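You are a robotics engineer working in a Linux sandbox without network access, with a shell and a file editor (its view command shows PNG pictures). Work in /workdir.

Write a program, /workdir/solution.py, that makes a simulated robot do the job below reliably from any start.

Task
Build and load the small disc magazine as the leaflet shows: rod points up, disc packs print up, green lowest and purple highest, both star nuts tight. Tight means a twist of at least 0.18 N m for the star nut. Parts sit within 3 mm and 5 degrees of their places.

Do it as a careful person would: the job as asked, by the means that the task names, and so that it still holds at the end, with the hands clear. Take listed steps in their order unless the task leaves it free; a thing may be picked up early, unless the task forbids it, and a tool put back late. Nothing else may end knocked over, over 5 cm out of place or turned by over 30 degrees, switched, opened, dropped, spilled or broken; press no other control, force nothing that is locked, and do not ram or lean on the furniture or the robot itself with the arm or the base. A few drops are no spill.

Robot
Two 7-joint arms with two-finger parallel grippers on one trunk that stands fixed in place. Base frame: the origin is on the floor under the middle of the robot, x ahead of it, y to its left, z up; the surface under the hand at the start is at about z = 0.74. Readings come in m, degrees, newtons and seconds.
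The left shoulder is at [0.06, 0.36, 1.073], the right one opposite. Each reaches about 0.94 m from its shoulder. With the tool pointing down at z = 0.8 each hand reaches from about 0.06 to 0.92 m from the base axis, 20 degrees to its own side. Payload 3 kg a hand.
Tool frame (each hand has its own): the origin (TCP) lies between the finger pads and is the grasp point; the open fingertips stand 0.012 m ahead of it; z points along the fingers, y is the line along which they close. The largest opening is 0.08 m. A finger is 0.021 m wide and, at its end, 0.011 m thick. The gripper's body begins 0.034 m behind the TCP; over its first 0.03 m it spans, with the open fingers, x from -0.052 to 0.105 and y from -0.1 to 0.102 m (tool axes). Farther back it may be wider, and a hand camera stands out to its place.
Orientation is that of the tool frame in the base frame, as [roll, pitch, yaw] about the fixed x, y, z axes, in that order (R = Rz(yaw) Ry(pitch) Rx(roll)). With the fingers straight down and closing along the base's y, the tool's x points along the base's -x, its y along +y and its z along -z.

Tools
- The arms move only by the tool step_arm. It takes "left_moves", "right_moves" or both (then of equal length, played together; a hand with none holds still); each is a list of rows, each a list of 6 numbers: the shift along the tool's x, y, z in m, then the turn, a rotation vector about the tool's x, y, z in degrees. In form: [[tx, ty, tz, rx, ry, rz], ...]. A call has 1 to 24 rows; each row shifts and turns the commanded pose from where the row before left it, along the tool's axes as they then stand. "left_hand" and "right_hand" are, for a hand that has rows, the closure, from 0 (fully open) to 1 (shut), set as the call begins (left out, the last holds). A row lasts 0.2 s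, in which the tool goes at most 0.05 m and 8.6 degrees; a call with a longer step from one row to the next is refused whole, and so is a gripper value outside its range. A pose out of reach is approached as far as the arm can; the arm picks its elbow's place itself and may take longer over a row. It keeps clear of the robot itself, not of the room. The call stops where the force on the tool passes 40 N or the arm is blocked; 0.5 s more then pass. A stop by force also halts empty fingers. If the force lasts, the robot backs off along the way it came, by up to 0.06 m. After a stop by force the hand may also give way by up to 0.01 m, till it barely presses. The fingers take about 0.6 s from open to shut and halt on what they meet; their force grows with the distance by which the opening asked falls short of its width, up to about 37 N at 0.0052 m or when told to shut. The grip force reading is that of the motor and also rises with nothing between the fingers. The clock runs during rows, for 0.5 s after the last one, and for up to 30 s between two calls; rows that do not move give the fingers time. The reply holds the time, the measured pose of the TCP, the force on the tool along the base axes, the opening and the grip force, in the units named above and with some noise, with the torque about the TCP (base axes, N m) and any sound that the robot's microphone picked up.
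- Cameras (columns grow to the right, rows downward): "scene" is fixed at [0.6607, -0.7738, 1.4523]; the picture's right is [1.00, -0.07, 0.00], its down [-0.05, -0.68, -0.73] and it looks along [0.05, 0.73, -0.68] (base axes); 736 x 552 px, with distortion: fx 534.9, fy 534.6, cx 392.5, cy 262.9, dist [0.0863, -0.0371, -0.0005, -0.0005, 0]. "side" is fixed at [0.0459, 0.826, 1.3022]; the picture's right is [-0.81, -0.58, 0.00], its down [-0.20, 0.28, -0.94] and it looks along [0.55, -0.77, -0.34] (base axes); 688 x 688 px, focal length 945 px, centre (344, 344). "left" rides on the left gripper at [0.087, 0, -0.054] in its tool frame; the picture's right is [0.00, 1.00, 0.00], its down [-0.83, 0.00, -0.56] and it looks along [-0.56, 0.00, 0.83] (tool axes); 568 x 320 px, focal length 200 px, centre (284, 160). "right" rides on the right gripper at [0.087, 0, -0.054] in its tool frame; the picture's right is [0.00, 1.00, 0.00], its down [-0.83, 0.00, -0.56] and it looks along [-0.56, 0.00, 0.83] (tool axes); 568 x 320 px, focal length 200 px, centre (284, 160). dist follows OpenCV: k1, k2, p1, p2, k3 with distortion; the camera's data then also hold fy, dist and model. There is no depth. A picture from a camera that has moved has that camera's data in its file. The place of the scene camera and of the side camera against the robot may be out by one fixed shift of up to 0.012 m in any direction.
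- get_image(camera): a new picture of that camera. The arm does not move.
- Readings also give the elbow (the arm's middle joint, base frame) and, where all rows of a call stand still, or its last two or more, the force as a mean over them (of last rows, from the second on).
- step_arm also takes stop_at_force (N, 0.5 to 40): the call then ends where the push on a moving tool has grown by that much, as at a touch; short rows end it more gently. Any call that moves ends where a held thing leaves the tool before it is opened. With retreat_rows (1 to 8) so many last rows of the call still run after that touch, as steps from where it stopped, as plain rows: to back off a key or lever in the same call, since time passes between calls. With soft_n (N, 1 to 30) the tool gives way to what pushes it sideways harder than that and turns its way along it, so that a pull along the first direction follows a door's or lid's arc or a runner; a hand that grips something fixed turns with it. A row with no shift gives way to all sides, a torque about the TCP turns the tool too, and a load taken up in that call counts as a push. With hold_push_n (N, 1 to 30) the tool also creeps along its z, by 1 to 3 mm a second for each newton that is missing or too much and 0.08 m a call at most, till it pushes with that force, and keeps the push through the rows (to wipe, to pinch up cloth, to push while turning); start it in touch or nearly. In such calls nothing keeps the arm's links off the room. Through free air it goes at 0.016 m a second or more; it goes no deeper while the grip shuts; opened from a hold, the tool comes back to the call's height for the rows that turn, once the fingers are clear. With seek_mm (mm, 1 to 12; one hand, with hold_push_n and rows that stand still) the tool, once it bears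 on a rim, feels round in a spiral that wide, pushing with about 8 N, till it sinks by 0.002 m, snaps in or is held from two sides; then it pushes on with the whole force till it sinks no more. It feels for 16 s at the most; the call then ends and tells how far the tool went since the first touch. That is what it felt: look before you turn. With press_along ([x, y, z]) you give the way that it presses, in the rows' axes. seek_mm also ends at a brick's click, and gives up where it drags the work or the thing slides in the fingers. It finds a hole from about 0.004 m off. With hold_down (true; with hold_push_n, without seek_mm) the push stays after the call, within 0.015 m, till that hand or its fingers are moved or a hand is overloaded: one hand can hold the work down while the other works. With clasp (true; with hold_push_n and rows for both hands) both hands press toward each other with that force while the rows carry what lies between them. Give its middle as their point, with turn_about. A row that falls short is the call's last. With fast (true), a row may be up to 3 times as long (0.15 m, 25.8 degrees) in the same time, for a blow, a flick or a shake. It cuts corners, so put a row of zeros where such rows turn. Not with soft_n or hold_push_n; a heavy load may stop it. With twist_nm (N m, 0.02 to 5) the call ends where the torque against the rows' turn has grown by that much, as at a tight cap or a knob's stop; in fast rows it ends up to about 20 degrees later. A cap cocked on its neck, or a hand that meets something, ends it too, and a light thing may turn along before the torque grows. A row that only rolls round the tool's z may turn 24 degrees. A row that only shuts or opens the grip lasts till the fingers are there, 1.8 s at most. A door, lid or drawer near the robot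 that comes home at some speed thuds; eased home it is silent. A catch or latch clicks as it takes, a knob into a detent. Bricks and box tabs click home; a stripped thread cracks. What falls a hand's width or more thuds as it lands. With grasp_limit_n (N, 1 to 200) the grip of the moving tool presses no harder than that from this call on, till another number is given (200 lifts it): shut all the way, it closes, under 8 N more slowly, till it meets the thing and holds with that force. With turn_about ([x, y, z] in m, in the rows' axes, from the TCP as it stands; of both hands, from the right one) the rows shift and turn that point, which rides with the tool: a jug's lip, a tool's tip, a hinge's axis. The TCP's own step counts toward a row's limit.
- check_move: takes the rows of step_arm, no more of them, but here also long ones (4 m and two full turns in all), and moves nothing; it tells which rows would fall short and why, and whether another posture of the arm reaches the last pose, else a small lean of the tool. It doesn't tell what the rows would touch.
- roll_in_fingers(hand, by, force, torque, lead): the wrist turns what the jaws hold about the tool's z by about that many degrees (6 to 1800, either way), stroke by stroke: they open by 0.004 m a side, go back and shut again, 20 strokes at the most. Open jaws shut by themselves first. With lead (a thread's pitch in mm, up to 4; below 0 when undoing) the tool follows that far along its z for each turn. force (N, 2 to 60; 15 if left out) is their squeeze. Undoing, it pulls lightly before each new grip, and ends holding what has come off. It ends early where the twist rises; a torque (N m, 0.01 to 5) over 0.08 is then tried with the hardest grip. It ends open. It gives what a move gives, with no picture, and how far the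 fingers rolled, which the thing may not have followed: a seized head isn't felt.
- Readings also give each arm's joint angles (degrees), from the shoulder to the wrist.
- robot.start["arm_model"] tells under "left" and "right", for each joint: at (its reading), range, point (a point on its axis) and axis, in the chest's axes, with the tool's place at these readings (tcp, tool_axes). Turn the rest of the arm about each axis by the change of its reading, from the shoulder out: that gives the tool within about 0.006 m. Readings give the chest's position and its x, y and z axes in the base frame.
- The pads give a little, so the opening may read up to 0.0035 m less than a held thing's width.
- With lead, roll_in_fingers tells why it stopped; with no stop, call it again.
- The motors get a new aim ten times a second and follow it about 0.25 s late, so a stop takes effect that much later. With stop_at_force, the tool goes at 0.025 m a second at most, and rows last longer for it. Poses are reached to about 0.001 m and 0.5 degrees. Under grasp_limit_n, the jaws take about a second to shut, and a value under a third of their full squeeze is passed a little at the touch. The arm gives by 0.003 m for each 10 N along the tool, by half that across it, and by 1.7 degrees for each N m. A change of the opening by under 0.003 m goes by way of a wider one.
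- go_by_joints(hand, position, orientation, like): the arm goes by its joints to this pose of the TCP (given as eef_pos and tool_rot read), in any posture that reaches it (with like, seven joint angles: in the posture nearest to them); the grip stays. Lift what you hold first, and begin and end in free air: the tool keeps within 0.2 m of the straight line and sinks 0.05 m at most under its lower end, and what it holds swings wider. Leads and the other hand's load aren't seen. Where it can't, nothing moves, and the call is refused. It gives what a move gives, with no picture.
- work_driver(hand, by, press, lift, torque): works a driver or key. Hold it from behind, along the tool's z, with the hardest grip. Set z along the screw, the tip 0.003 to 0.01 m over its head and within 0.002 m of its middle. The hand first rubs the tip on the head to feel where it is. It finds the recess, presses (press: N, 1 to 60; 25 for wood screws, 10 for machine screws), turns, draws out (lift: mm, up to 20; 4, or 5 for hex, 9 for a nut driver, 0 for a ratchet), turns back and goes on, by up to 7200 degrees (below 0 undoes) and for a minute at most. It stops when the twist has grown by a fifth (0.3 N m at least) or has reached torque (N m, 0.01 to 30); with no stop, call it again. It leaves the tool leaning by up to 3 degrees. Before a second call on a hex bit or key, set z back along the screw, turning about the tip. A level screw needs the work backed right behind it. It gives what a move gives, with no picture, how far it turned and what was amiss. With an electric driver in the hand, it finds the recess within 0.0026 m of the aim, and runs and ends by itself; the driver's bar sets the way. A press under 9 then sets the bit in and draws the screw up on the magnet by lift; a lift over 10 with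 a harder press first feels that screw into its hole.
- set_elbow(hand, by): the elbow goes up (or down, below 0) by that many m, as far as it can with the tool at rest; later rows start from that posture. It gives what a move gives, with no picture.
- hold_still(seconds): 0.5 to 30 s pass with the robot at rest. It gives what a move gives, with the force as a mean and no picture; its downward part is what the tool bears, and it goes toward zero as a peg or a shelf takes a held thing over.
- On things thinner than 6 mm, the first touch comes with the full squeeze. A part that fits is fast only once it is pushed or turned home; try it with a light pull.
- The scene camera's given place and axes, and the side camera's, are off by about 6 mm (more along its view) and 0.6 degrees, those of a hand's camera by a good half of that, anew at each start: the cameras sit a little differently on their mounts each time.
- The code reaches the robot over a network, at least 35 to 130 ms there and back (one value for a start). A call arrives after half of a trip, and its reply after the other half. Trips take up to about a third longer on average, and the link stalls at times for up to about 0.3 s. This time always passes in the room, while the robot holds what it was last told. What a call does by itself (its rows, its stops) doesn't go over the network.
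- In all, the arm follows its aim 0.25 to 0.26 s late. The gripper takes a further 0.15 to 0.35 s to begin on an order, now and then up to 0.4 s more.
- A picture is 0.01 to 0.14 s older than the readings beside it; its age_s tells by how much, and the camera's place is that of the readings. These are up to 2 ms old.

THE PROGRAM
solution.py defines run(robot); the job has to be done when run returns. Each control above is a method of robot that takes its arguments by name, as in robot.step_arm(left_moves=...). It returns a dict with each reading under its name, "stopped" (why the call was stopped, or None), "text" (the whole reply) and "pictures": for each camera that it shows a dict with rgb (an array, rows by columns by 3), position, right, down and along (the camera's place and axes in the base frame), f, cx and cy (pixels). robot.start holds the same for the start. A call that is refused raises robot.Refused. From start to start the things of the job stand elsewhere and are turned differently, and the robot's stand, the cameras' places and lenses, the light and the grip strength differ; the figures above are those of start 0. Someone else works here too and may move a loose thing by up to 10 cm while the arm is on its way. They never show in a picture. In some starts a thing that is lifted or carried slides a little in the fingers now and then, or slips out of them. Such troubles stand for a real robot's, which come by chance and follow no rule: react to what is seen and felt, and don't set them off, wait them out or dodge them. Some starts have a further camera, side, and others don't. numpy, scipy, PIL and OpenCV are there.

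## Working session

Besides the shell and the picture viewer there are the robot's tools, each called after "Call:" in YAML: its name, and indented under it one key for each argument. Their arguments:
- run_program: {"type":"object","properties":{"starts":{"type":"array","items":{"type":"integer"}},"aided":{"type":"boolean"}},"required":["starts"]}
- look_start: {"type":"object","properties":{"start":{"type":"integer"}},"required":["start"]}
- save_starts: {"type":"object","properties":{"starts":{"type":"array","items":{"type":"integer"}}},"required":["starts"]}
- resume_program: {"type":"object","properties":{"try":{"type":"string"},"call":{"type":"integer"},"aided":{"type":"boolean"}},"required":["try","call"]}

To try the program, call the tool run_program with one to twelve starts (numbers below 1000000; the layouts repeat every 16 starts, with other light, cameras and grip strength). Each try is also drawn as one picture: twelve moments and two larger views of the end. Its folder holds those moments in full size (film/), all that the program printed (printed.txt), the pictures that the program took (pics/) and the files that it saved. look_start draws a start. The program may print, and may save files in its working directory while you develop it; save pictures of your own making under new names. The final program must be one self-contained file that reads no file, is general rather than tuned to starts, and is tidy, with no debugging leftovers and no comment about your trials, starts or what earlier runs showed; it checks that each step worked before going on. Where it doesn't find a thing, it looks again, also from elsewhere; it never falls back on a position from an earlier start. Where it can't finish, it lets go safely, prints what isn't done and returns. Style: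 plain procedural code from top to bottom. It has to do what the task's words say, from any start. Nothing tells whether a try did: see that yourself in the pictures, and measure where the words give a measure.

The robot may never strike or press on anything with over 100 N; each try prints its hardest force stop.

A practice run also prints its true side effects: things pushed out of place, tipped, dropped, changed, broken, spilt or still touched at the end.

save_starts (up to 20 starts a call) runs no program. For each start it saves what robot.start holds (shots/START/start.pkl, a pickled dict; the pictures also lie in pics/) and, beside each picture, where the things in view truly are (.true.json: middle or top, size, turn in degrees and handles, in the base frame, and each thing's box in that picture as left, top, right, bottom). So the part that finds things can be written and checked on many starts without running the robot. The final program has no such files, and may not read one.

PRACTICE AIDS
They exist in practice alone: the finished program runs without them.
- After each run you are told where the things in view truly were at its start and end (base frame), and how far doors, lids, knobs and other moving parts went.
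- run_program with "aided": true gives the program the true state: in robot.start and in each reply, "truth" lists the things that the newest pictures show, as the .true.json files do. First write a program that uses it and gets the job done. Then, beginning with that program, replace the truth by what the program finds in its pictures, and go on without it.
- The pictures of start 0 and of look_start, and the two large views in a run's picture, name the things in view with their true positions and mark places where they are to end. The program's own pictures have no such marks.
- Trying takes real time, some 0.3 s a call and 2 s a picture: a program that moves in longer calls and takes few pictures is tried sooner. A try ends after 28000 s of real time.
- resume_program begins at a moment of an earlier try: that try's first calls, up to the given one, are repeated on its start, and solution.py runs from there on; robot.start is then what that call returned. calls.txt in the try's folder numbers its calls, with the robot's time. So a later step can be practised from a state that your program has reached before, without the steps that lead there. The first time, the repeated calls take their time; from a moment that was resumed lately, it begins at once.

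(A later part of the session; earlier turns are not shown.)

Call:
run_program:
  starts: [64,65,66,67,68,69,70,71,72,73,74,75]
  aided: true

```text
start 64: the program ran to its end; ended at 1412 s after 629 calls; force stops 0; side effects: none; picture: runs/022_start64/film.png
truly, at the start (base frame, m): lift cylinder middle [0.653, 0.13, 0.764], turned 120.0 degrees; lift plate middle [0.643, 0.06, 0.747], turned -76.0 degrees; guide rod middle [0.795, 0.247, 0.801], turned -53.0 degrees; guide rod middle [0.822, 0.21, 0.801], turned -53.0 degrees; guide rod middle [0.85, 0.174, 0.801], turned -53.0 degrees; guide rod middle [0.878, 0.137, 0.801], turned -53.0 degrees; fine disc pack middle [0.66, -0.191, 0.747], turned -25.0 degrees; medium disc pack middle [0.787, -0.256, 0.747], turned -148.0 degrees; coarse disc pack middle [0.693, -0.297, 0.747], turned -18.0 degrees; ring plate middle [0.757, -0.409, 0.745], turned 160.0 degrees; star nut middle [0.747, -0.152, 0.749], turned -12.0 degrees; star nut middle [0.867, -0.063, 0.749], turned -118.0 degrees; vane block middle [0.635, 0.94, 0.75], turned -90.0 degrees
truly, at the end (base frame, m): lift cylinder middle [0.73, -0.03, 0.772], turned 128.0 degrees; lift plate middle [0.73, -0.03, 0.792], turned -69.0 degrees; guide rod middle [0.748, -0.004, 0.801], turned -75.0 degrees; guide rod middle [0.748, -0.055, 0.801], turned -109.0 degrees; guide rod middle [0.712, -0.005, 0.801], turned -166.0 degrees; guide rod middle [0.712, -0.055, 0.801], turned -90.0 degrees; fine disc pack middle [0.73, -0.029, 0.806], turned -5.0 degrees; medium disc pack middle [0.73, -0.029, 0.821], turned -123.0 degrees; coarse disc pack middle [0.729, -0.03, 0.836], turned 19.0 degrees; ring plate middle [0.729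, -0.03, 0.85], turned -90.0 degrees; star nut middle [0.73, -0.082, 0.864], turned -60.0 degrees; star nut middle [0.73, 0.022, 0.864], turned -59.0 degrees
The plate is not seen where it should be.
The purple slipped out of the fingers.
The ring slipped out of the fingers.
The ring slipped out of the fingers.
The magazine is built and loaded.

start 65: the program ran to its end; ended at 1364 s after 559 calls; force stops 0; side effects: none; picture: runs/022_start65/film.png
truly, at the start (base frame, m): lift cylinder middle [0.836, 0.159, 0.764], turned 126.0 degrees; lift plate middle [0.899, 0.305, 0.747], turned -134.0 degrees; guide rod middle [0.784, 0.485, 0.801], turned -88.0 degrees; guide rod middle [0.786, 0.439, 0.801], turned -88.0 degrees; guide rod middle [0.788, 0.393, 0.801], turned -88.0 degrees; guide rod middle [0.79, 0.347, 0.801], turned -88.0 degrees; fine disc pack middle [0.68, -0.105, 0.747], turned -168.0 degrees; medium disc pack middle [0.615, 0.209, 0.747], turned 50.0 degrees; coarse disc pack middle [0.665, 0.026, 0.747], turned -57.0 degrees; ring plate middle [0.819, -0.057, 0.745], turned 86.0 degrees; star nut middle [0.893, 0.152, 0.749], turned 23.0 degrees; star nut middle [0.661, 0.121, 0.749], turned 128.0 degrees
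truly, at the end (base frame, m): lift cylinder middle [0.73, 0.169, 0.772], turned 49.0 degrees; lift plate middle [0.73, 0.17, 0.792], turned 139.0 degrees; guide rod middle [0.712, 0.144, 0.801], turned -101.0 degrees; guide rod middle [0.748, 0.144, 0.801], turned -148.0 degrees; guide rod middle [0.748, 0.195, 0.801], turned -105.0 degrees; guide rod middle [0.712, 0.195, 0.801], turned -175.0 degrees; fine disc pack middle [0.73, 0.169, 0.806], turned -167.0 degrees; medium disc pack middle [0.731, 0.17, 0.821], turned 25.0 degrees; coarse disc pack middle [0.731, 0.169, 0.836], turned -62.0 degrees; ring plate middle [0.731, 0.17, 0.85], turned 90.0 degrees; star nut middle [0.73, 0.222, 0.864], turned -62.0 degrees; star nut middle [0.73, 0.118, 0.864], turned 39.0 degrees; rod block middle [0.787, 0.416, 0.754], turned -88.0 degrees; worn disc middle [0.72, -0.65, 0.754], turned -50.0 degrees
The cylinder is not seen where it should be.
The plate slipped out of the fingers.
The nut 2 slipped out of the fingers.
The magazine is built and loaded.

start 66: the program ran to its end; ended at 945 s after 415 calls; force stops 0; side effects: none; picture: runs/022_start66/film.png
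truly, at the start (base frame, m): lift cylinder middle [0.564, 0.291, 0.764], turned 27.0 degrees; lift plate middle [0.689, 0.35, 0.747], turned 100.0 degrees; guide rod middle [0.797, 0.382, 0.801], turned -84.0 degrees; guide rod middle [0.802, 0.336, 0.801], turned -84.0 degrees; guide rod middle [0.806, 0.29, 0.801], turned -84.0 degrees; guide rod middle [0.811, 0.244, 0.801], turned -84.0 degrees; fine disc pack middle [0.667, -0.045, 0.747], turned -142.0 degrees; medium disc pack middle [0.644, 0.115, 0.747], turned -62.0 degrees; coarse disc pack middle [0.861, -0.24, 0.747], turned -141.0 degrees; ring plate middle [0.657, -0.346, 0.745], turned -109.0 degrees; star nut middle [0.716, 0.248, 0.749], turned 51.0 degrees; star nut middle [0.603, 0.044, 0.749], turned 131.0 degrees; rod block middle [0.804, 0.313, 0.754], turned -84.0 degrees
truly, at the end (base frame, m): lift cylinder middle [0.73, 0.069, 0.772], turned -35.0 degrees; lift plate middle [0.73, 0.069, 0.792], turned 30.0 degrees; guide rod middle [0.748, 0.044, 0.801], turned -130.0 degrees; guide rod middle [0.712, 0.044, 0.801], turned -80.0 degrees; guide rod middle [0.712, 0.095, 0.801], turned -170.0 degrees; guide rod middle [0.748, 0.095, 0.801], turned -95.0 degrees; fine disc pack middle [0.731, 0.07, 0.806], turned -122.0 degrees; medium disc pack middle [0.731, 0.07, 0.821], turned -121.0 degrees; coarse disc pack middle [0.73, 0.071, 0.836], turned -91.0 degrees; ring plate middle [0.731, 0.069, 0.85], turned -90.0 degrees; star nut middle [0.73, 0.018, 0.864], turned 14.0 degrees; star nut middle [0.73, 0.122, 0.864], turned 79.0 degrees; rod block middle [0.804, 0.313, 0.754], turned -84.0 degrees
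The magazine is built and loaded.

start 67: the program ran to its end; ended at 1289 s after 630 calls; force stops 0; side effects: none; picture: runs/022_start67/film.png
truly, at the start (base frame, m): lift cylinder middle [0.666, 0.202, 0.764], turned -70.0 degrees; lift plate middle [0.615, -0.083, 0.747], turned 40.0 degrees; guide rod middle [0.78, 0.278, 0.801], turned -64.0 degrees; guide rod middle [0.8, 0.236, 0.801], turned -64.0 degrees; guide rod middle [0.82, 0.195, 0.801], turned -64.0 degrees; guide rod middle [0.84, 0.154, 0.801], turned -64.0 degrees; fine disc pack middle [0.628, -0.198, 0.747], turned -172.0 degrees; medium disc pack middle [0.735, -0.328, 0.747], turned -122.0 degrees; coarse disc pack middle [0.849, -0.463, 0.747], turned 134.0 degrees; ring plate middle [0.864, -0.126, 0.745], turned -2.0 degrees; star nut middle [0.772, -0.235, 0.749], turned 44.0 degrees; star nut middle [0.59, -0.396, 0.749], turned -123.0 degrees; rod block middle [0.81, 0.216, 0.754], turned -64.0 degrees
truly, at the end (base frame, m): lift cylinder middle [0.73, -0.03, 0.772], turned -125.0 degrees; lift plate middle [0.73, -0.029, 0.792], turned 45.0 degrees; guide rod middle [0.748, -0.055, 0.801], turned -175.0 degrees; guide rod middle [0.748, -0.004, 0.801], turned -85.0 degrees; guide rod middle [0.712, -0.004, 0.801], turned -141.0 degrees; guide rod middle [0.712, -0.055, 0.801], turned -70.0 degrees; fine disc pack middle [0.731, -0.03, 0.806], turned -151.0 degrees; medium disc pack middle [0.731, -0.029, 0.821], turned -92.0 degrees; coarse disc pack middle [0.731, -0.028, 0.836], turned -166.0 degrees; ring plate middle [0.73, -0.029, 0.85], turned 90.0 degrees; star nut middle [0.73, -0.082, 0.864], turned 30.0 degrees; star nut middle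 [0.73, 0.022, 0.864], turned -82.0 degrees
The nut 1 does not go in.
The nut 1 does not go in.
The magazine is built and loaded.

start 68: the program ran to its end; ended at 1337 s after 534 calls; force stops 0; side effects: none; picture: runs/022_start68/film.png
truly, at the start (base frame, m): lift cylinder middle [0.599, -0.017, 0.764], turned 139.0 degrees; lift plate middle [0.805, 0.005, 0.747], turned 128.0 degrees; guide rod middle [0.702, 0.355, 0.801], turned -82.0 degrees; guide rod middle [0.709, 0.309, 0.801], turned -82.0 degrees; guide rod middle [0.716, 0.264, 0.801], turned -82.0 degrees; guide rod middle [0.722, 0.218, 0.801], turned -82.0 degrees; fine disc pack middle [0.648, -0.104, 0.747], turned 100.0 degrees; medium disc pack middle [0.654, 0.125, 0.747], turned 71.0 degrees; coarse disc pack middle [0.627, -0.232, 0.747], turned -11.0 degrees; ring plate middle [0.806, -0.177, 0.745], turned 101.0 degrees; star nut middle [0.9, 0.094, 0.749], turned 54.0 degrees; star nut middle [0.797, 0.079, 0.749], turned -143.0 degrees; rod block middle [0.712, 0.286, 0.754], turned -82.0 degrees
truly, at the end (base frame, m): lift cylinder middle [0.73, 0.07, 0.772], turned 155.0 degrees; lift plate middle [0.73, 0.07, 0.792], turned -139.0 degrees; guide rod middle [0.748, 0.044, 0.801], turned -125.0 degrees; guide rod middle [0.712, 0.095, 0.801], turned -165.0 degrees; guide rod middle [0.712, 0.044, 0.801], turned -45.0 degrees; guide rod middle [0.748, 0.095, 0.801], turned -91.0 degrees; fine disc pack middle [0.729, 0.07, 0.806], turned 93.0 degrees; medium disc pack middle [0.729, 0.069, 0.821], turned -4.0 degrees; coarse disc pack middle [0.731, 0.07, 0.836], turned 14.0 degrees; ring plate middle [0.731, 0.069, 0.85], turned 90.0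 degrees; star nut middle [0.73, 0.018, 0.864], turned -16.0 degrees; star nut middle [0.73, 0.122, 0.864], turned 99.0 degrees; rod block middle [0.712, 0.286, 0.754], turned -82.0 degrees
The block is not seen where it should be.
The green is not seen where it should be.
The magazine is built and loaded.

start 69: the program ran to its end; ended at 1006 s after 444 calls; force stops 0; side effects: none; picture: runs/022_start69/film.png
truly, at the start (base frame, m): lift cylinder middle [0.569, 0.0, 0.764], turned -112.0 degrees; lift plate middle [0.676, 0.235, 0.747], turned 7.0 degrees; guide rod middle [0.885, 0.366, 0.801], turned -120.0 degrees; guide rod middle [0.863, 0.326, 0.801], turned -120.0 degrees; guide rod middle [0.84, 0.287, 0.801], turned -120.0 degrees; guide rod middle [0.817, 0.247, 0.801], turned -120.0 degrees; fine disc pack middle [0.592, -0.268, 0.747], turned 141.0 degrees; medium disc pack middle [0.562, 0.188, 0.747], turned 134.0 degrees; coarse disc pack middle [0.823, -0.063, 0.747], turned 98.0 degrees; ring plate middle [0.652, -0.033, 0.745], turned 103.0 degrees; star nut middle [0.618, 0.111, 0.749], turned -114.0 degrees; star nut middle [0.795, -0.158, 0.749], turned -108.0 degrees
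truly, at the end (base frame, m): lift cylinder middle [0.73, 0.07, 0.772], turned -154.0 degrees; lift plate middle [0.731, 0.07, 0.792], turned -3.0 degrees; guide rod middle [0.712, 0.044, 0.801], turned -155.0 degrees; guide rod middle [0.712, 0.095, 0.801], turned 140.0 degrees; guide rod middle [0.748, 0.044, 0.801], turned -165.0 degrees; guide rod middle [0.748, 0.095, 0.801], turned -122.0 degrees; fine disc pack middle [0.73, 0.07, 0.806], turned 165.0 degrees; medium disc pack middle [0.732, 0.069, 0.821], turned 120.0 degrees; coarse disc pack middle [0.73, 0.071, 0.836], turned 133.0 degrees; ring plate middle [0.731, 0.069, 0.85], turned 90.0 degrees; star nut middle [0.73, 0.122, 0.864], turned -178.0 degrees; star nut middle [0.73, 0.018, 0.864], turned -115.0 degrees
The magazine is built and loaded.

start 70: the program ran to its end; ended at 971 s after 341 calls; force stops 0; side effects: none; picture: runs/022_start70/film.png
truly, at the start (base frame, m): lift cylinder middle [0.764, 0.231, 0.764], turned 173.0 degrees; lift plate middle [0.717, 0.138, 0.747], turned 137.0 degrees; guide rod middle [0.855, 0.226, 0.801], turned -97.0 degrees; guide rod middle [0.85, 0.18, 0.801], turned -97.0 degrees; guide rod middle [0.845, 0.135, 0.801], turned -97.0 degrees; guide rod middle [0.84, 0.089, 0.801], turned -97.0 degrees; fine disc pack middle [0.738, -0.33, 0.747], turned 120.0 degrees; medium disc pack middle [0.664, -0.306, 0.747], turned -90.0 degrees; coarse disc pack middle [0.722, -0.422, 0.747], turned 60.0 degrees; ring plate middle [0.654, -0.138, 0.745], turned -64.0 degrees; star nut middle [0.811, -0.142, 0.749], turned -73.0 degrees; star nut middle [0.752, -0.166, 0.749], turned 88.0 degrees; rod block middle [0.847, 0.157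, 0.754], turned -97.0 degrees
truly, at the end (base frame, m): lift cylinder middle [0.73, -0.031, 0.772], turned 105.0 degrees; lift plate middle [0.73, -0.031, 0.792], turned 137.0 degrees; guide rod middle [0.864, -0.022, 0.745], turned -109.0 degrees; guide rod middle [0.85, 0.18, 0.801], turned -97.0 degrees; guide rod middle [0.845, 0.135, 0.801], turned -97.0 degrees; guide rod middle [0.749, 0.315, 0.793], turned -130.0 degrees; fine disc pack middle [0.738, -0.33, 0.747], turned 120.0 degrees; medium disc pack middle [0.664, -0.306, 0.747], turned -90.0 degrees; coarse disc pack middle [0.722, -0.422, 0.747], turned 60.0 degrees; ring plate middle [0.66, 0.194, 0.745], turned -90.0 degrees; star nut middle [0.807, -0.145, 0.749], turned -76.0 degrees; star nut middle [0.752, -0.166, 0.749], turned 88.0 degrees
The rod 4 slipped out of the fingers.
There is no way to take the rod. Not fitted: rod, rod, rod, rod, green, red, purple, ring, nut, nut.

start 71: the program ran to its end; ended at 1083 s after 499 calls; force stops 0; side effects: none; picture: runs/022_start71/film.png
truly, at the start (base frame, m): lift cylinder middle [0.798, -0.074, 0.764], turned -152.0 degrees; lift plate middle [0.718, 0.069, 0.747], turned -56.0 degrees; guide rod middle [0.84, 0.168, 0.801], turned -97.0 degrees; guide rod middle [0.834, 0.122, 0.801], turned -97.0 degrees; guide rod middle [0.828, 0.077, 0.801], turned -97.0 degrees; guide rod middle [0.822, 0.031, 0.801], turned -97.0 degrees; fine disc pack middle [0.634, -0.084, 0.747], turned 1.0 degrees; medium disc pack middle [0.839, -0.342, 0.747], turned -15.0 degrees; coarse disc pack middle [0.612, -0.314, 0.747], turned 24.0 degrees; ring plate middle [0.67, -0.539, 0.745], turned 139.0 degrees; star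 nut middle [0.692, -0.346, 0.749], turned 53.0 degrees; star nut middle [0.791, -0.416, 0.749], turned 50.0 degrees; rod block middle [0.831, 0.099, 0.754], turned -97.0 degrees
truly, at the end (base frame, m): lift cylinder middle [0.73, -0.13, 0.772], turned -96.0 degrees; lift plate middle [0.73, -0.13, 0.792], turned -31.0 degrees; guide rod middle [0.712, -0.105, 0.801], turned -20.0 degrees; guide rod middle [0.748, -0.105, 0.801], turned -70.0 degrees; guide rod middle [0.712, -0.156, 0.801], turned -90.0 degrees; guide rod middle [0.748, -0.156, 0.801], turned -35.0 degrees; fine disc pack middle [0.729, -0.13, 0.806], turned 71.0 degrees; medium disc pack middle [0.73, -0.129, 0.821], turned 20.0 degrees; coarse disc pack middle [0.731, -0.129, 0.836], turned 29.0 degrees; ring plate middle [0.73, -0.129, 0.85], turned -90.0 degrees; star nut middle [0.73, -0.078, 0.864], turned 58.0 degrees; star nut middle [0.73, -0.182, 0.864], turned 48.0 degrees
The red lies a little off.
The purple is not seen where it should be.
The magazine is built and loaded.

start 72: the program ran to its end; ended at 1236 s after 526 calls; force stops 0; side effects: none; picture: runs/022_start72/film.png
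truly, at the start (base frame, m): lift cylinder middle [0.641, 0.148, 0.764], turned -149.0 degrees; lift plate middle [0.594, 0.229, 0.747], turned 129.0 degrees; guide rod middle [0.809, 0.264, 0.801], turned -59.0 degrees; guide rod middle [0.832, 0.225, 0.801], turned -59.0 degrees; guide rod middle [0.856, 0.185, 0.801], turned -59.0 degrees; guide rod middle [0.879, 0.146, 0.801], turned -59.0 degrees; fine disc pack middle [0.655, -0.04, 0.747], turned 138.0 degrees; medium disc pack middle [0.697, -0.312, 0.747], turned -30.0 degrees; coarse disc pack middle [0.887, -0.413, 0.747], turned 2.0 degrees; ring plate middle [0.83, -0.155, 0.745], turned 30.0 degrees; star nut middle [0.685, -0.136, 0.749], turned 36.0 degrees; star nut middle [0.852, 0.063, 0.749], turned -138.0 degrees
truly, at the end (base frame, m): lift cylinder middle [0.73, -0.03, 0.772], turned -146.0 degrees; lift plate middle [0.729, -0.03, 0.792], turned 74.0 degrees; guide rod middle [0.748, -0.005, 0.801], turned -80.0 degrees; guide rod middle [0.748, -0.056, 0.801], turned -104.0 degrees; guide rod middle [0.712, -0.005, 0.801], turned 175.0 degrees; guide rod middle [0.712, -0.056, 0.801], turned -78.0 degrees; fine disc pack middle [0.73, -0.03, 0.806], turned -146.0 degrees; medium disc pack middle [0.73, -0.03, 0.821], turned 0.0 degrees; coarse disc pack middle [0.73, -0.03, 0.836], turned 78.0 degrees; ring plate middle [0.73, -0.03, 0.85], turned 90.0 degrees; star nut middle [0.73, -0.082, 0.864], turned 18.0 degrees; star nut middle [0.73, 0.022, 0.864], turned -55.0 degrees
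The purple slipped out of the fingers.
The magazine is built and loaded.

start 73: the program ran to its end; ended at 1537 s after 602 calls; force stops 0; side effects: none; picture: runs/022_start73/film.png
truly, at the start (base frame, m): lift cylinder middle [0.693, 0.234, 0.764], turned 72.0 degrees; lift plate middle [0.594, -0.037, 0.747], turned 134.0 degrees; guide rod middle [0.763, 0.144, 0.801], turned -108.0 degrees; guide rod middle [0.749, 0.1, 0.801], turned -108.0 degrees; guide rod middle [0.735, 0.056, 0.801], turned -108.0 degrees; guide rod middle [0.721, 0.012, 0.801], turned -108.0 degrees; fine disc pack middle [0.675, -0.268, 0.747], turned -133.0 degrees; medium disc pack middle [0.8, -0.396, 0.747], turned -76.0 degrees; coarse disc pack middle [0.739, -0.529, 0.747], turned 22.0 degrees; ring plate middle [0.858, -0.166, 0.745], turned 118.0 degrees; star nut middle [0.891, -0.415, 0.749], turned 178.0 degrees; star nut middle [0.589, -0.543, 0.749], turned -34.0 degrees; rod block middle [0.742, 0.078, 0.754], turned -108.0 degrees
truly, at the end (base frame, m): lift cylinder middle [0.73, -0.131, 0.772], turned 38.0 degrees; lift plate middle [0.73, -0.131, 0.792], turned 174.0 degrees; guide rod middle [0.712, -0.156, 0.801], turned -94.0 degrees; guide rod middle [0.712, -0.105, 0.801], turned -95.0 degrees; guide rod middle [0.748, -0.156, 0.801], turned -115.0 degrees; guide rod middle [0.748, -0.105, 0.801], turned -85.0 degrees; fine disc pack middle [0.731, -0.13, 0.806], turned -108.0 degrees; medium disc pack middle [0.73, -0.131, 0.821], turned -37.0 degrees; coarse disc pack middle [0.731, -0.131, 0.836], turned 72.0 degrees; ring plate middle [0.73, -0.131, 0.85], turned -90.0 degrees; star nut middle [0.73, -0.078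, 0.864], turned -135.0 degrees; star nut middle [0.73, -0.182, 0.864], turned -22.0 degrees
The magazine is built and loaded.

start 74: the program ran to its end; ended at 1009 s after 434 calls; force stops 0; side effects: none; picture: runs/022_start74/film.png
truly, at the start (base frame, m): lift cylinder middle [0.865, 0.229, 0.764], turned -98.0 degrees; lift plate middle [0.663, 0.319, 0.747], turned 59.0 degrees; guide rod middle [0.799, 0.311, 0.801], turned -91.0 degrees; guide rod middle [0.799, 0.265, 0.801], turned -91.0 degrees; guide rod middle [0.798, 0.219, 0.801], turned -91.0 degrees; guide rod middle [0.797, 0.173, 0.801], turned -91.0 degrees; fine disc pack middle [0.773, -0.236, 0.747], turned -36.0 degrees; medium disc pack middle [0.603, 0.1, 0.747], turned 126.0 degrees; coarse disc pack middle [0.598, -0.433, 0.747], turned 131.0 degrees; ring plate middle [0.662, -0.137, 0.745], turned 97.0 degrees; star nut middle [0.633, -0.025, 0.749], turned -115.0 degrees; star nut middle [0.848, -0.241, 0.749], turned -56.0 degrees; rod block middle [0.798, 0.242, 0.754], turned -91.0 degrees
truly, at the end (base frame, m): lift cylinder middle [0.73, 0.019, 0.772], turned 26.0 degrees; lift plate middle [0.73, 0.019, 0.792], turned 44.0 degrees; guide rod middle [0.712, -0.006, 0.801], turned -85.0 degrees; guide rod middle [0.748, -0.006, 0.801], turned -127.0 degrees; guide rod middle [0.748, 0.046, 0.801], turned -105.0 degrees; guide rod middle [0.712, 0.045, 0.801], turned -165.0 degrees; fine disc pack middle [0.73, 0.02, 0.806], turned -11.0 degrees; medium disc pack middle [0.73, 0.022, 0.821], turned 121.0 degrees; coarse disc pack middle [0.73, 0.019, 0.836], turned 176.0 degrees; ring plate middle [0.73, 0.02, 0.85], turned 90.0 degrees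; star nut middle [0.73, -0.032, 0.864], turned -85.0 degrees; star nut middle [0.73, 0.072, 0.864], turned -51.0 degrees
The magazine is built and loaded.

start 75: the program ran to its end; ended at 1521 s after 720 calls; force stops 0; side effects: none; picture: runs/022_start75/film.png
truly, at the start (base frame, m): lift cylinder middle [0.638, 0.148, 0.764], turned 107.0 degrees; lift plate middle [0.599, 0.285, 0.747], turned -155.0 degrees; guide rod middle [0.827, 0.272, 0.801], turned -120.0 degrees; guide rod middle [0.804, 0.232, 0.801], turned -120.0 degrees; guide rod middle [0.781, 0.192, 0.801], turned -120.0 degrees; guide rod middle [0.758, 0.152, 0.801], turned -120.0 degrees; fine disc pack middle [0.862, -0.334, 0.747], turned -34.0 degrees; medium disc pack middle [0.753, -0.118, 0.747], turned 8.0 degrees; coarse disc pack middle [0.598, -0.009, 0.747], turned -39.0 degrees; ring plate middle [0.886, -0.111, 0.745], turned 61.0 degrees; star nut middle [0.807, 0.06, 0.749], turned -164.0 degrees; star nut middle [0.88, 0.062, 0.749], turned -149.0 degrees; rod block middle [0.793, 0.212, 0.754], turned -120.0 degrees
truly, at the end (base frame, m): lift cylinder middle [0.73, 0.02, 0.772], turned 91.0 degrees; lift plate middle [0.731, 0.02, 0.792], turned -174.0 degrees; guide rod middle [0.748, -0.006, 0.801], turned -165.0 degrees; guide rod middle [0.748, 0.045, 0.801], turned -129.0 degrees; guide rod middle [0.712, -0.006, 0.801], turned -104.0 degrees; guide rod middle [0.712, 0.045, 0.801], turned 165.0 degrees; fine disc pack middle [0.73, 0.021, 0.806], turned 35.0 degrees; medium disc pack middle [0.73, 0.02, 0.821], turned 18.0 degrees; coarse disc pack middle [0.73, 0.02, 0.836], turned -24.0 degrees; ring plate middle [0.73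, 0.019, 0.85], turned 90.0 degrees; star nut middle [0.73, 0.072, 0.864], turned -20.0 degrees; star nut middle [0.73, -0.032, 0.864], turned -41.0 degrees
The plate slipped out of the fingers.
The plate slipped out of the fingers.
The plate is not seen where it should be.
The nut 2 does not go in.
The nut 2 slipped out of the fingers.
The left arm was stopped: stopped in row 2 (left hand): the held thing left the tool; the commanded pose is now the measured one
The magazine is built and loaded.
```

```bash
cd /workdir && cut -c1-230 runs/022_start70/dbg.txt | sed -n 3,200p; echo; grep -n "nut" runs/022_start67/dbg.txt | cut -c1-200 | tail -70
```

```text
[36] DBG plan cylinder left 2.54 [  0.764   0.231   0.79    0.     -0.    -45.   ] [   0.73    -0.031    0.803    0.      -0.    -115.027] False t 70.3
[39] DBG measure cylinder [-0.3  0.9] 0.96
[42] DBG measure cylinder [-0.3 -0.3] 0.89
[49] DBG grip cylinder left 0.0064 [ 0.3 -0.  50.4] [-0.7, 0.2, 1.1]
[52] DBG slide cylinder 0 3.97 3.97
[54] DBG slide cylinder 1 2.95 2.95
[59] DBG lower cylinder 0 [0.  0.3 2.5] lowest 2.0 [0.8, -0.1, 0.5]
[63] DBG seated cylinder 0.67
[63] DBG plan plate left 2.61 [  0.717   0.138   0.757   0.     -0.    -65.   ] [  0.73   -0.031   0.805   0.     -0.    -65.027] False t 134.0
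[65] DBG measure plate [ 0.2 -0.2] 1.0
[68] DBG measure plate [-0.5  1. ] 0.83
[72] DBG grip plate left 0.049 [ 0.1 -0.  17. ] [0.4, -0.1, -0.3]
[75] DBG slide plate 0 2.83 2.83
[77] DBG slide plate 0 3.18 3.18
[91] DBG lower plate 0 [ 0.3  0.4 -0.2] lowest -2.0 [-0.7, 1.5, -0.2]
[95] DBG seated plate 0.74
[95] DBG plan ring right 2.2 [  0.672  -0.175   0.754   8.963   4.434 116.32 ] [ 0.66   0.153  0.754 10.    -0.    90.   ] False t 180.7
[98] DBG measure ring [ 0.5 -0.1] 1.0
[101] DBG measure ring [-0.1 -0.1] 1.0
[108] DBG grip ring right 0.0573 [-37.9  -0.   21.9] [0.6, 0.9, 0.2]
[111] DBG slide ring 0 3.02 3.02
[113] DBG slide ring 0 3.87 3.87
[117] DBG plan rod 4 left 3.0 [  0.855   0.226   0.84   -6.637  -7.48  -41.582] [  0.748  -0.005   0.843  -9.66   -2.584 -75.027] False t 220.9
[120] DBG measure rod 4 [-0.  -0.1] 0.87
[123] DBG measure rod 4 [ 0.4 -0.5] 0.85
[130] DBG grip rod 4 left 0.0089 [15.8 -0.  90.6] [-1.1, -0.9, -0.2]
[133] DBG slide rod 4 0 2.54 2.54
[134] The rod 4 slipped out of the fingers.
[147] DBG supports rod 4 [0.13 0.14 0.14 0.12 0.15 0.82 0.89]
[147] DBG search rod 4 [ 0.748 -0.005  0.921] 0.89 [0.8571 0.0204 0.745 ] [ 0.939 -0.343  0.   ]
[160] DBG supports rod 4 [0.13 0.22 0.1  0.11 0.14 0.84 0.9  0.3  0.48 0.34 0.37 0.17 0.42]
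[160] DBG search rod 4 [0.857 0.02  0.745] 0.9 [0.8571 0.02   0.745 ] [ 0.939 -0.343  0.   ]
[160] DBG FOUND rod 4 [0.8571 0.02   0.745 ] tilt 90.0 truth [{'centre': [0.857, 0.02, 0.745], 'yaw': -110.0, 'tilt': 90, 'foot_top_z': [0.739, 0.751]}]
[160] DBG plan rod 1 left 2.86 [  0.84    0.088   0.84   -4.283 -14.375 -16.592] [  0.75    0.315   0.832 -11.491  -9.642 -50.   ] False t 319.1
[162] DBG measure rod 1 [0.2 0.5] 0.93
[165] DBG measure rod 1 [-0.4 -0.2] 0.92
[167] DBG grip rod 1 left 0.0091 [24.  -0.  89.3] [-0.7, 0.0, -0.2]
[170] DBG slide rod 1 0 3.16 3.16
[172] DBG slide rod 1 0 2.44 2.44
[176] DBG drag rod 4 right [  0.859  -0.025   0.768  -3.24  -30.83  180.   ] [-0.   -0.06  0.  ]
[180] DBG measure rod 4 [0.6 2.9] 0.7
[199] DBG supports rod 4 [0.15 0.15 0.11 0.15 0.12 0.73 0.77 0.29 0.39 0.23 0.34 0.23 0.35]
[199] DBG search rod 4 [ 0.857 -0.038  0.745] 0.77 [0.8584 0.0098 0.745 ] [ 0.94  -0.341  0.   ]
[212] DBG supports rod 4 [0.12 0.13 0.12 0.1  0.19 0.87 0.91 0.87 0.91 0.35 0.5  0.29 0.49]
[212] DBG search rod 4 [0.858 0.01  0.745] 0.91 [0.8586 0.0093 0.745 ] [ 0.94  -0.341 -0.   ]
[212] DBG FOUND rod 4 [0.8586 0.0093 0.745 ] tilt 90.0 truth [{'centre': [0.858, 0.01, 0.745], 'yaw': 70.0, 'tilt': 90, 'foot_top_z': [0.739, 0.751]}]
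[212] DBG drag rod 4 right [  0.86   -0.036   0.772  -7.5   -30.079 180.   ] [-0.   -0.06  0.  ]
[216] DBG measure rod 4 [0.2 3. ] 0.61
[236] DBG supports rod 4 [0.14 0.16 0.1  0.1  0.11 0.76 0.79 0.21 0.3  0.24 0.31 0.19 0.31]
[236] DBG search rod 4 [ 0.859 -0.048  0.745] 0.79 [0.8593 0.0025 0.745 ] [ 0.944 -0.329  0.   ]
[249] DBG supports rod 4 [0.13 0.14 0.13 0.11 0.2  0.86 0.91 0.34 0.44 0.32 0.42 0.86 0.91]
[249] DBG search rod 4 [0.859 0.003 0.745] 0.91 [0.8594 0.0023 0.745 ] [ 0.943 -0.334  0.   ]
[249] DBG FOUND rod 4 [0.8594 0.0023 0.745 ] tilt 90.0 truth [{'centre': [0.859, 0.003, 0.745], 'yaw': 71.0, 'tilt': 90, 'foot_top_z': [0.739, 0.751]}]
[249] DBG drag rod 4 right [  0.852  -0.043   0.765  -6.29  -25.228 165.   ] [-0.   -0.06  0.  ]
[253] DBG measure rod 4 [0.9 3.2] 0.72
[272] DBG supports rod 4 [0.14 0.19 0.11 0.11 0.12 0.74 0.79 0.28 0.31 0.26 0.36 0.25 0.31]
[272] DBG search rod 4 [ 0.86  -0.056  0.745] 0.79 [ 0.8602 -0.0043  0.745 ] [ 0.945 -0.327  0.   ]
[284] DBG supports rod 4 [0.17 0.1  0.1  0.15 0.14 0.76 0.81 0.23 0.44 0.31 0.43 0.24 0.44]
[284] DBG search rod 4 [ 0.86  -0.004  0.745] 0.81 [ 0.8603 -0.004   0.745 ] [ 0.944 -0.33   0.   ]
[284] DBG FOUND rod 4 [ 0.8603 -0.004   0.745 ] tilt 90.0 truth [{'centre': [0.86, -0.004, 0.745], 'yaw': 71.0, 'tilt': 90, 'foot_top_z': [0.738, 0.752]}]
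[284] DBG drag rod 4 right [  0.87   -0.046   0.78   -8.709 -34.931 195.   ] [-0.   -0.06  0.  ]
[286] DBG measure rod 4 [1.3 3. ] 0.81
[307] DBG supports rod 4 [0.13 0.17 0.11 0.12 0.13 0.77 0.79 0.33 0.39 0.25 0.33 0.26 0.33]
[307] DBG search rod 4 [ 0.861 -0.062  0.745] 0.79 [ 0.8625 -0.0145  0.745 ] [ 0.944 -0.331  0.   ]
[319] DBG supports rod 4 [0.23 0.16 0.12 0.14 0.15 0.77 0.82 0.28 0.44 0.29 0.43 0.26 0.43]
[319] DBG search rod 4 [ 0.863 -0.015  0.745] 0.82 [ 0.8623 -0.0145  0.745 ] [ 0.944 -0.33   0.   ]
[319] DBG FOUND rod 4 [ 0.8623 -0.0145  0.745 ] tilt 90.0 truth [{'centre': [0.862, -0.015, 0.745], 'yaw': -109.0, 'tilt': 90, 'foot_top_z': [0.739, 0.751]}]
[319] DBG drag rod 4 right [  0.867  -0.06    0.765   0.907 -25.984 180.   ] [-0.   -0.03  0.  ]
[321] DBG measure rod 4 [0.8 2.7] 0.69
[340] DBG supports rod 4 [0.16 0.15 0.11 0.11 0.12 0.76 0.8  0.76 0.81 0.21 0.31]
[340] DBG search rod 4 [ 0.863 -0.043  0.745] 0.81 [ 0.8646 -0.0224  0.745 ] [ 0.945 -0.328  0.   ]
[340] DBG FOUND rod 4 [ 0.8646 -0.0224  0.745 ] tilt 90.0 truth [{'centre': [0.864, -0.022, 0.745], 'yaw': -109.0, 'tilt': 90, 'foot_top_z': [0.739, 0.751]}]
[340] There is no way to take the rod. Not fitted: rod, rod, rod, rod, green, red, purple, ring, nut, nut.
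[341] DBG real time 1732 cwd /workdir/runs/022_start70

84:[323] DBG plan nut 2 right 3.25 [ 0.772 -0.234  0.76   0.    -0.    55.   ] [ 0.73  -0.082  0.881  0.    -0.    65.059] False t 548.3
85:[325] DBG measure nut 2 [ 0.1 -0. ] 0.94
86:[328] DBG measure nut 2 [-0.2 -0.2] 0.87
87:[332] DBG grip nut 2 right 0.0281 [-0.3  0.  19.3] [0.0, -0.8, -0.5]
88:[335] DBG slide nut 2 0 2.88 2.88
89:[337] DBG slide nut 2 0 3.23 3.23
90:[349] DBG lower nut 2 0 [ 0.2 -0.5  6.5] lowest -4.0 [0.4, -0.6, -0.6]
94:[355] DBG seated nut 2 0.82
95:[355] DBG plan nut 1 right 3.25 [ 0.59  -0.395  0.76   0.    -0.    40.   ] [ 0.73   0.022  0.881  0.    -0.    75.059] False t 754.2
96:[357] DBG measure nut 1 [-0.1  0.4] 0.9
97:[360] DBG measure nut 1 [ 0.3 -0. ] 0.88
98:[363] DBG grip nut 1 right 0.0281 [ 0.5  0.  19.2] [-0.6, 0.2, 0.2]
99:[366] DBG slide nut 1 0 2.95 2.95
100:[369] DBG slide nut 1 4 3.19 3.06
101:[376] DBG lower nut 1 0 [ 0.5 -0.2  9.7] lowest -4.0 [1.0, 1.4, -0.4]
102:[381] DBG lower nut 1 1 [ 0.2 -0.3  9.9] lowest -4.0 [0.4, 0.2, -0.4]
103:[387] DBG lower nut 1 2 [ 0.3 -0.1 10. ] lowest -4.0 [0.5, 0.9, -0.2]
104:[394] DBG lower nut 1 3 [ 0.1  0.7 12.3] lowest -4.0 [1.3, 1.0, 0.0]
105:[397] DBG lower nut 1 4 [ 0.5 -0.6 11. ] lowest -4.0 [-0.6, 0.3, -0.5]
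106:[403] DBG lower nut 1 5 [ 0.7  0.8 12.4] lowest -4.0 [-0.2, 0.0, 0.5]
107:[410] DBG lower nut 1 6 [ 0.3 -0.2 11.7] lowest -4.0 [0.7, -0.6, 0.9]
108:[417] DBG lower nut 1 7 [-0.  -0.9 12. ] lowest -4.0 [0.4, 0.3, 0.4]
109:[423] DBG lower nut 1 8 [-0.2  2.4 12.8] lowest -4.0 [0.6, -0.7, 1.2]
110:[430] DBG lower nut 1 9 [-0.2 -1.4 13. ] lowest -4.0 [0.0, 0.4, 0.4]
111:[434] DBG lower nut 1 10 [ 1.3  0.6 13.4] lowest -4.0 [0.0, 0.0, 0.1]
112:[441] DBG lower nut 1 11 [-1.1  1.7 13.5] lowest -4.0 [0.9, -1.0, 0.1]
113:[445] DBG lower nut 1 12 [-0.2 -2.1 13.4] lowest -4.0 [0.8, 0.0, 0.8]
114:[448] DBG lower nut 1 13 [ 1.4  3.2 13.8] lowest -4.0 [0.2, -0.6, 0.6]
115:[451] DBG lower nut 1 14 [-1.  -2.  13.9] lowest -4.0 [0.3, -0.1, 0.0]
116:[458] DBG lower nut 1 15 [ 1.6 -0.6 14.3] lowest -4.0 [0.3, 0.4, 1.0]
117:[459] The nut 1 does not go in.
118:[460] DBG slide nut 1 5 3.34 2.02
119:[462] DBG slide nut 1 1 3.21 3.21
120:[466] DBG plan nut 1 right 3.25 [ 0.78  -0.285  0.76   0.    -0.    50.   ] [ 0.73   0.022  0.881  0.    -0.    45.059] False t 906.8
121:[468] DBG measure nut 1 [1.9 1.4] 1.0
122:[471] DBG measure nut 1 [-0.2 -0.4] 0.85
123:[474] DBG grip nut 1 right 0.0279 [-0.2 -0.  20.3] [0.1, -0.2, 0.1]
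124:[477] DBG slide nut 1 0 3.07 3.07
125:[479] DBG slide nut 1 4 3.25 2.97
126:[486] DBG lower nut 1 0 [ 0.3 -0.4 10.6] lowest -4.0 [-0.4, -0.3, -0.4]
127:[494] DBG lower nut 1 1 [-0.2 -0.3 10.7] lowest -4.0 [1.5, -0.3, -0.1]
128:[502] DBG lower nut 1 2 [ 0.3 -0.3 10.7] lowest -4.0 [0.5, 0.0, -0.1]
129:[512] DBG lower nut 1 3 [ 0.3  0.4 11.4] lowest -4.0 [1.8, -3.1, 1.0]
130:[525] DBG lower nut 1 4 [-0.6 -0.8 11.5] lowest -4.0 [1.1, -0.4, 0.9]
131:[532] DBG lower nut 1 5 [ 1.6  0.8 12. ] lowest -4.0 [-0.2, 0.2, 0.4]
132:[538] DBG lower nut 1 6 [ 0.4 -0.6 11.7] lowest -4.0 [2.8, -0.4, 1.3]
133:[543] DBG lower nut 1 7 [-0.2 -1.3 12. ] lowest -4.0 [-0.4, 0.4, -0.6]
134:[550] DBG lower nut 1 8 [ 1.   1.6 13.1] lowest -4.0 [-0.7, -0.8, -0.2]
135:[557] DBG lower nut 1 9 [-1.3 -1.7 13.7] lowest -4.0 [0.2, -0.3, 1.0]
136:[560] DBG lower nut 1 10 [ 1.6 -0.3 14.1] lowest -4.0 [0.5, 0.1, 1.1]
137:[564] DBG lower nut 1 11 [-0.1  1.5 14.1] lowest -4.0 [0.5, 0.0, 0.3]
138:[571] DBG lower nut 1 12 [-1.4 -1.8 13.8] lowest -4.0 [0.6, 0.8, 0.3]
139:[578] DBG lower nut 1 13 [ 2.8  1.7 14.5] lowest -4.0 [0.0, -0.3, 0.2]
140:[585] DBG lower nut 1 14 [-2.  -0.1 13.7] lowest -4.0 [0.3, 0.2, 0.6]
141:[592] DBG lower nut 1 15 [ 0.1 -1.1 13.8] lowest -4.0 [-2.1, -0.6, -2.1]
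142:[593] The nut 1 does not go in.
143:[594] DBG slide nut 1 7 3.6 1.75
144:[596] DBG slide nut 1 0 3.41 3.41
145:[600] DBG plan nut 1 right 3.25 [ 0.78  -0.286  0.76  -0.     0.    50.2  ] [  0.73    0.022   0.881   0.     -0.    105.059] False t 1082.4
146:[602] DBG measure nut 1 [0.1 0.8] 0.98
147:[605] DBG measure nut 1 [ 0.1 -0.3] 0.87
148:[609] DBG grip nut 1 right 0.028 [-0.4 -0.  19.6] [0.5, 0.8, 0.1]
149:[612] DBG slide nut 1 0 2.98 2.98
150:[614] DBG slide nut 1 0 2.83 2.83
151:[623] DBG lower nut 1 0 [ 0.1 -0.1  6.5] lowest -4.0 [-0.4, 0.8, 0.0]
155:[629] DBG seated nut 1 0.81
```

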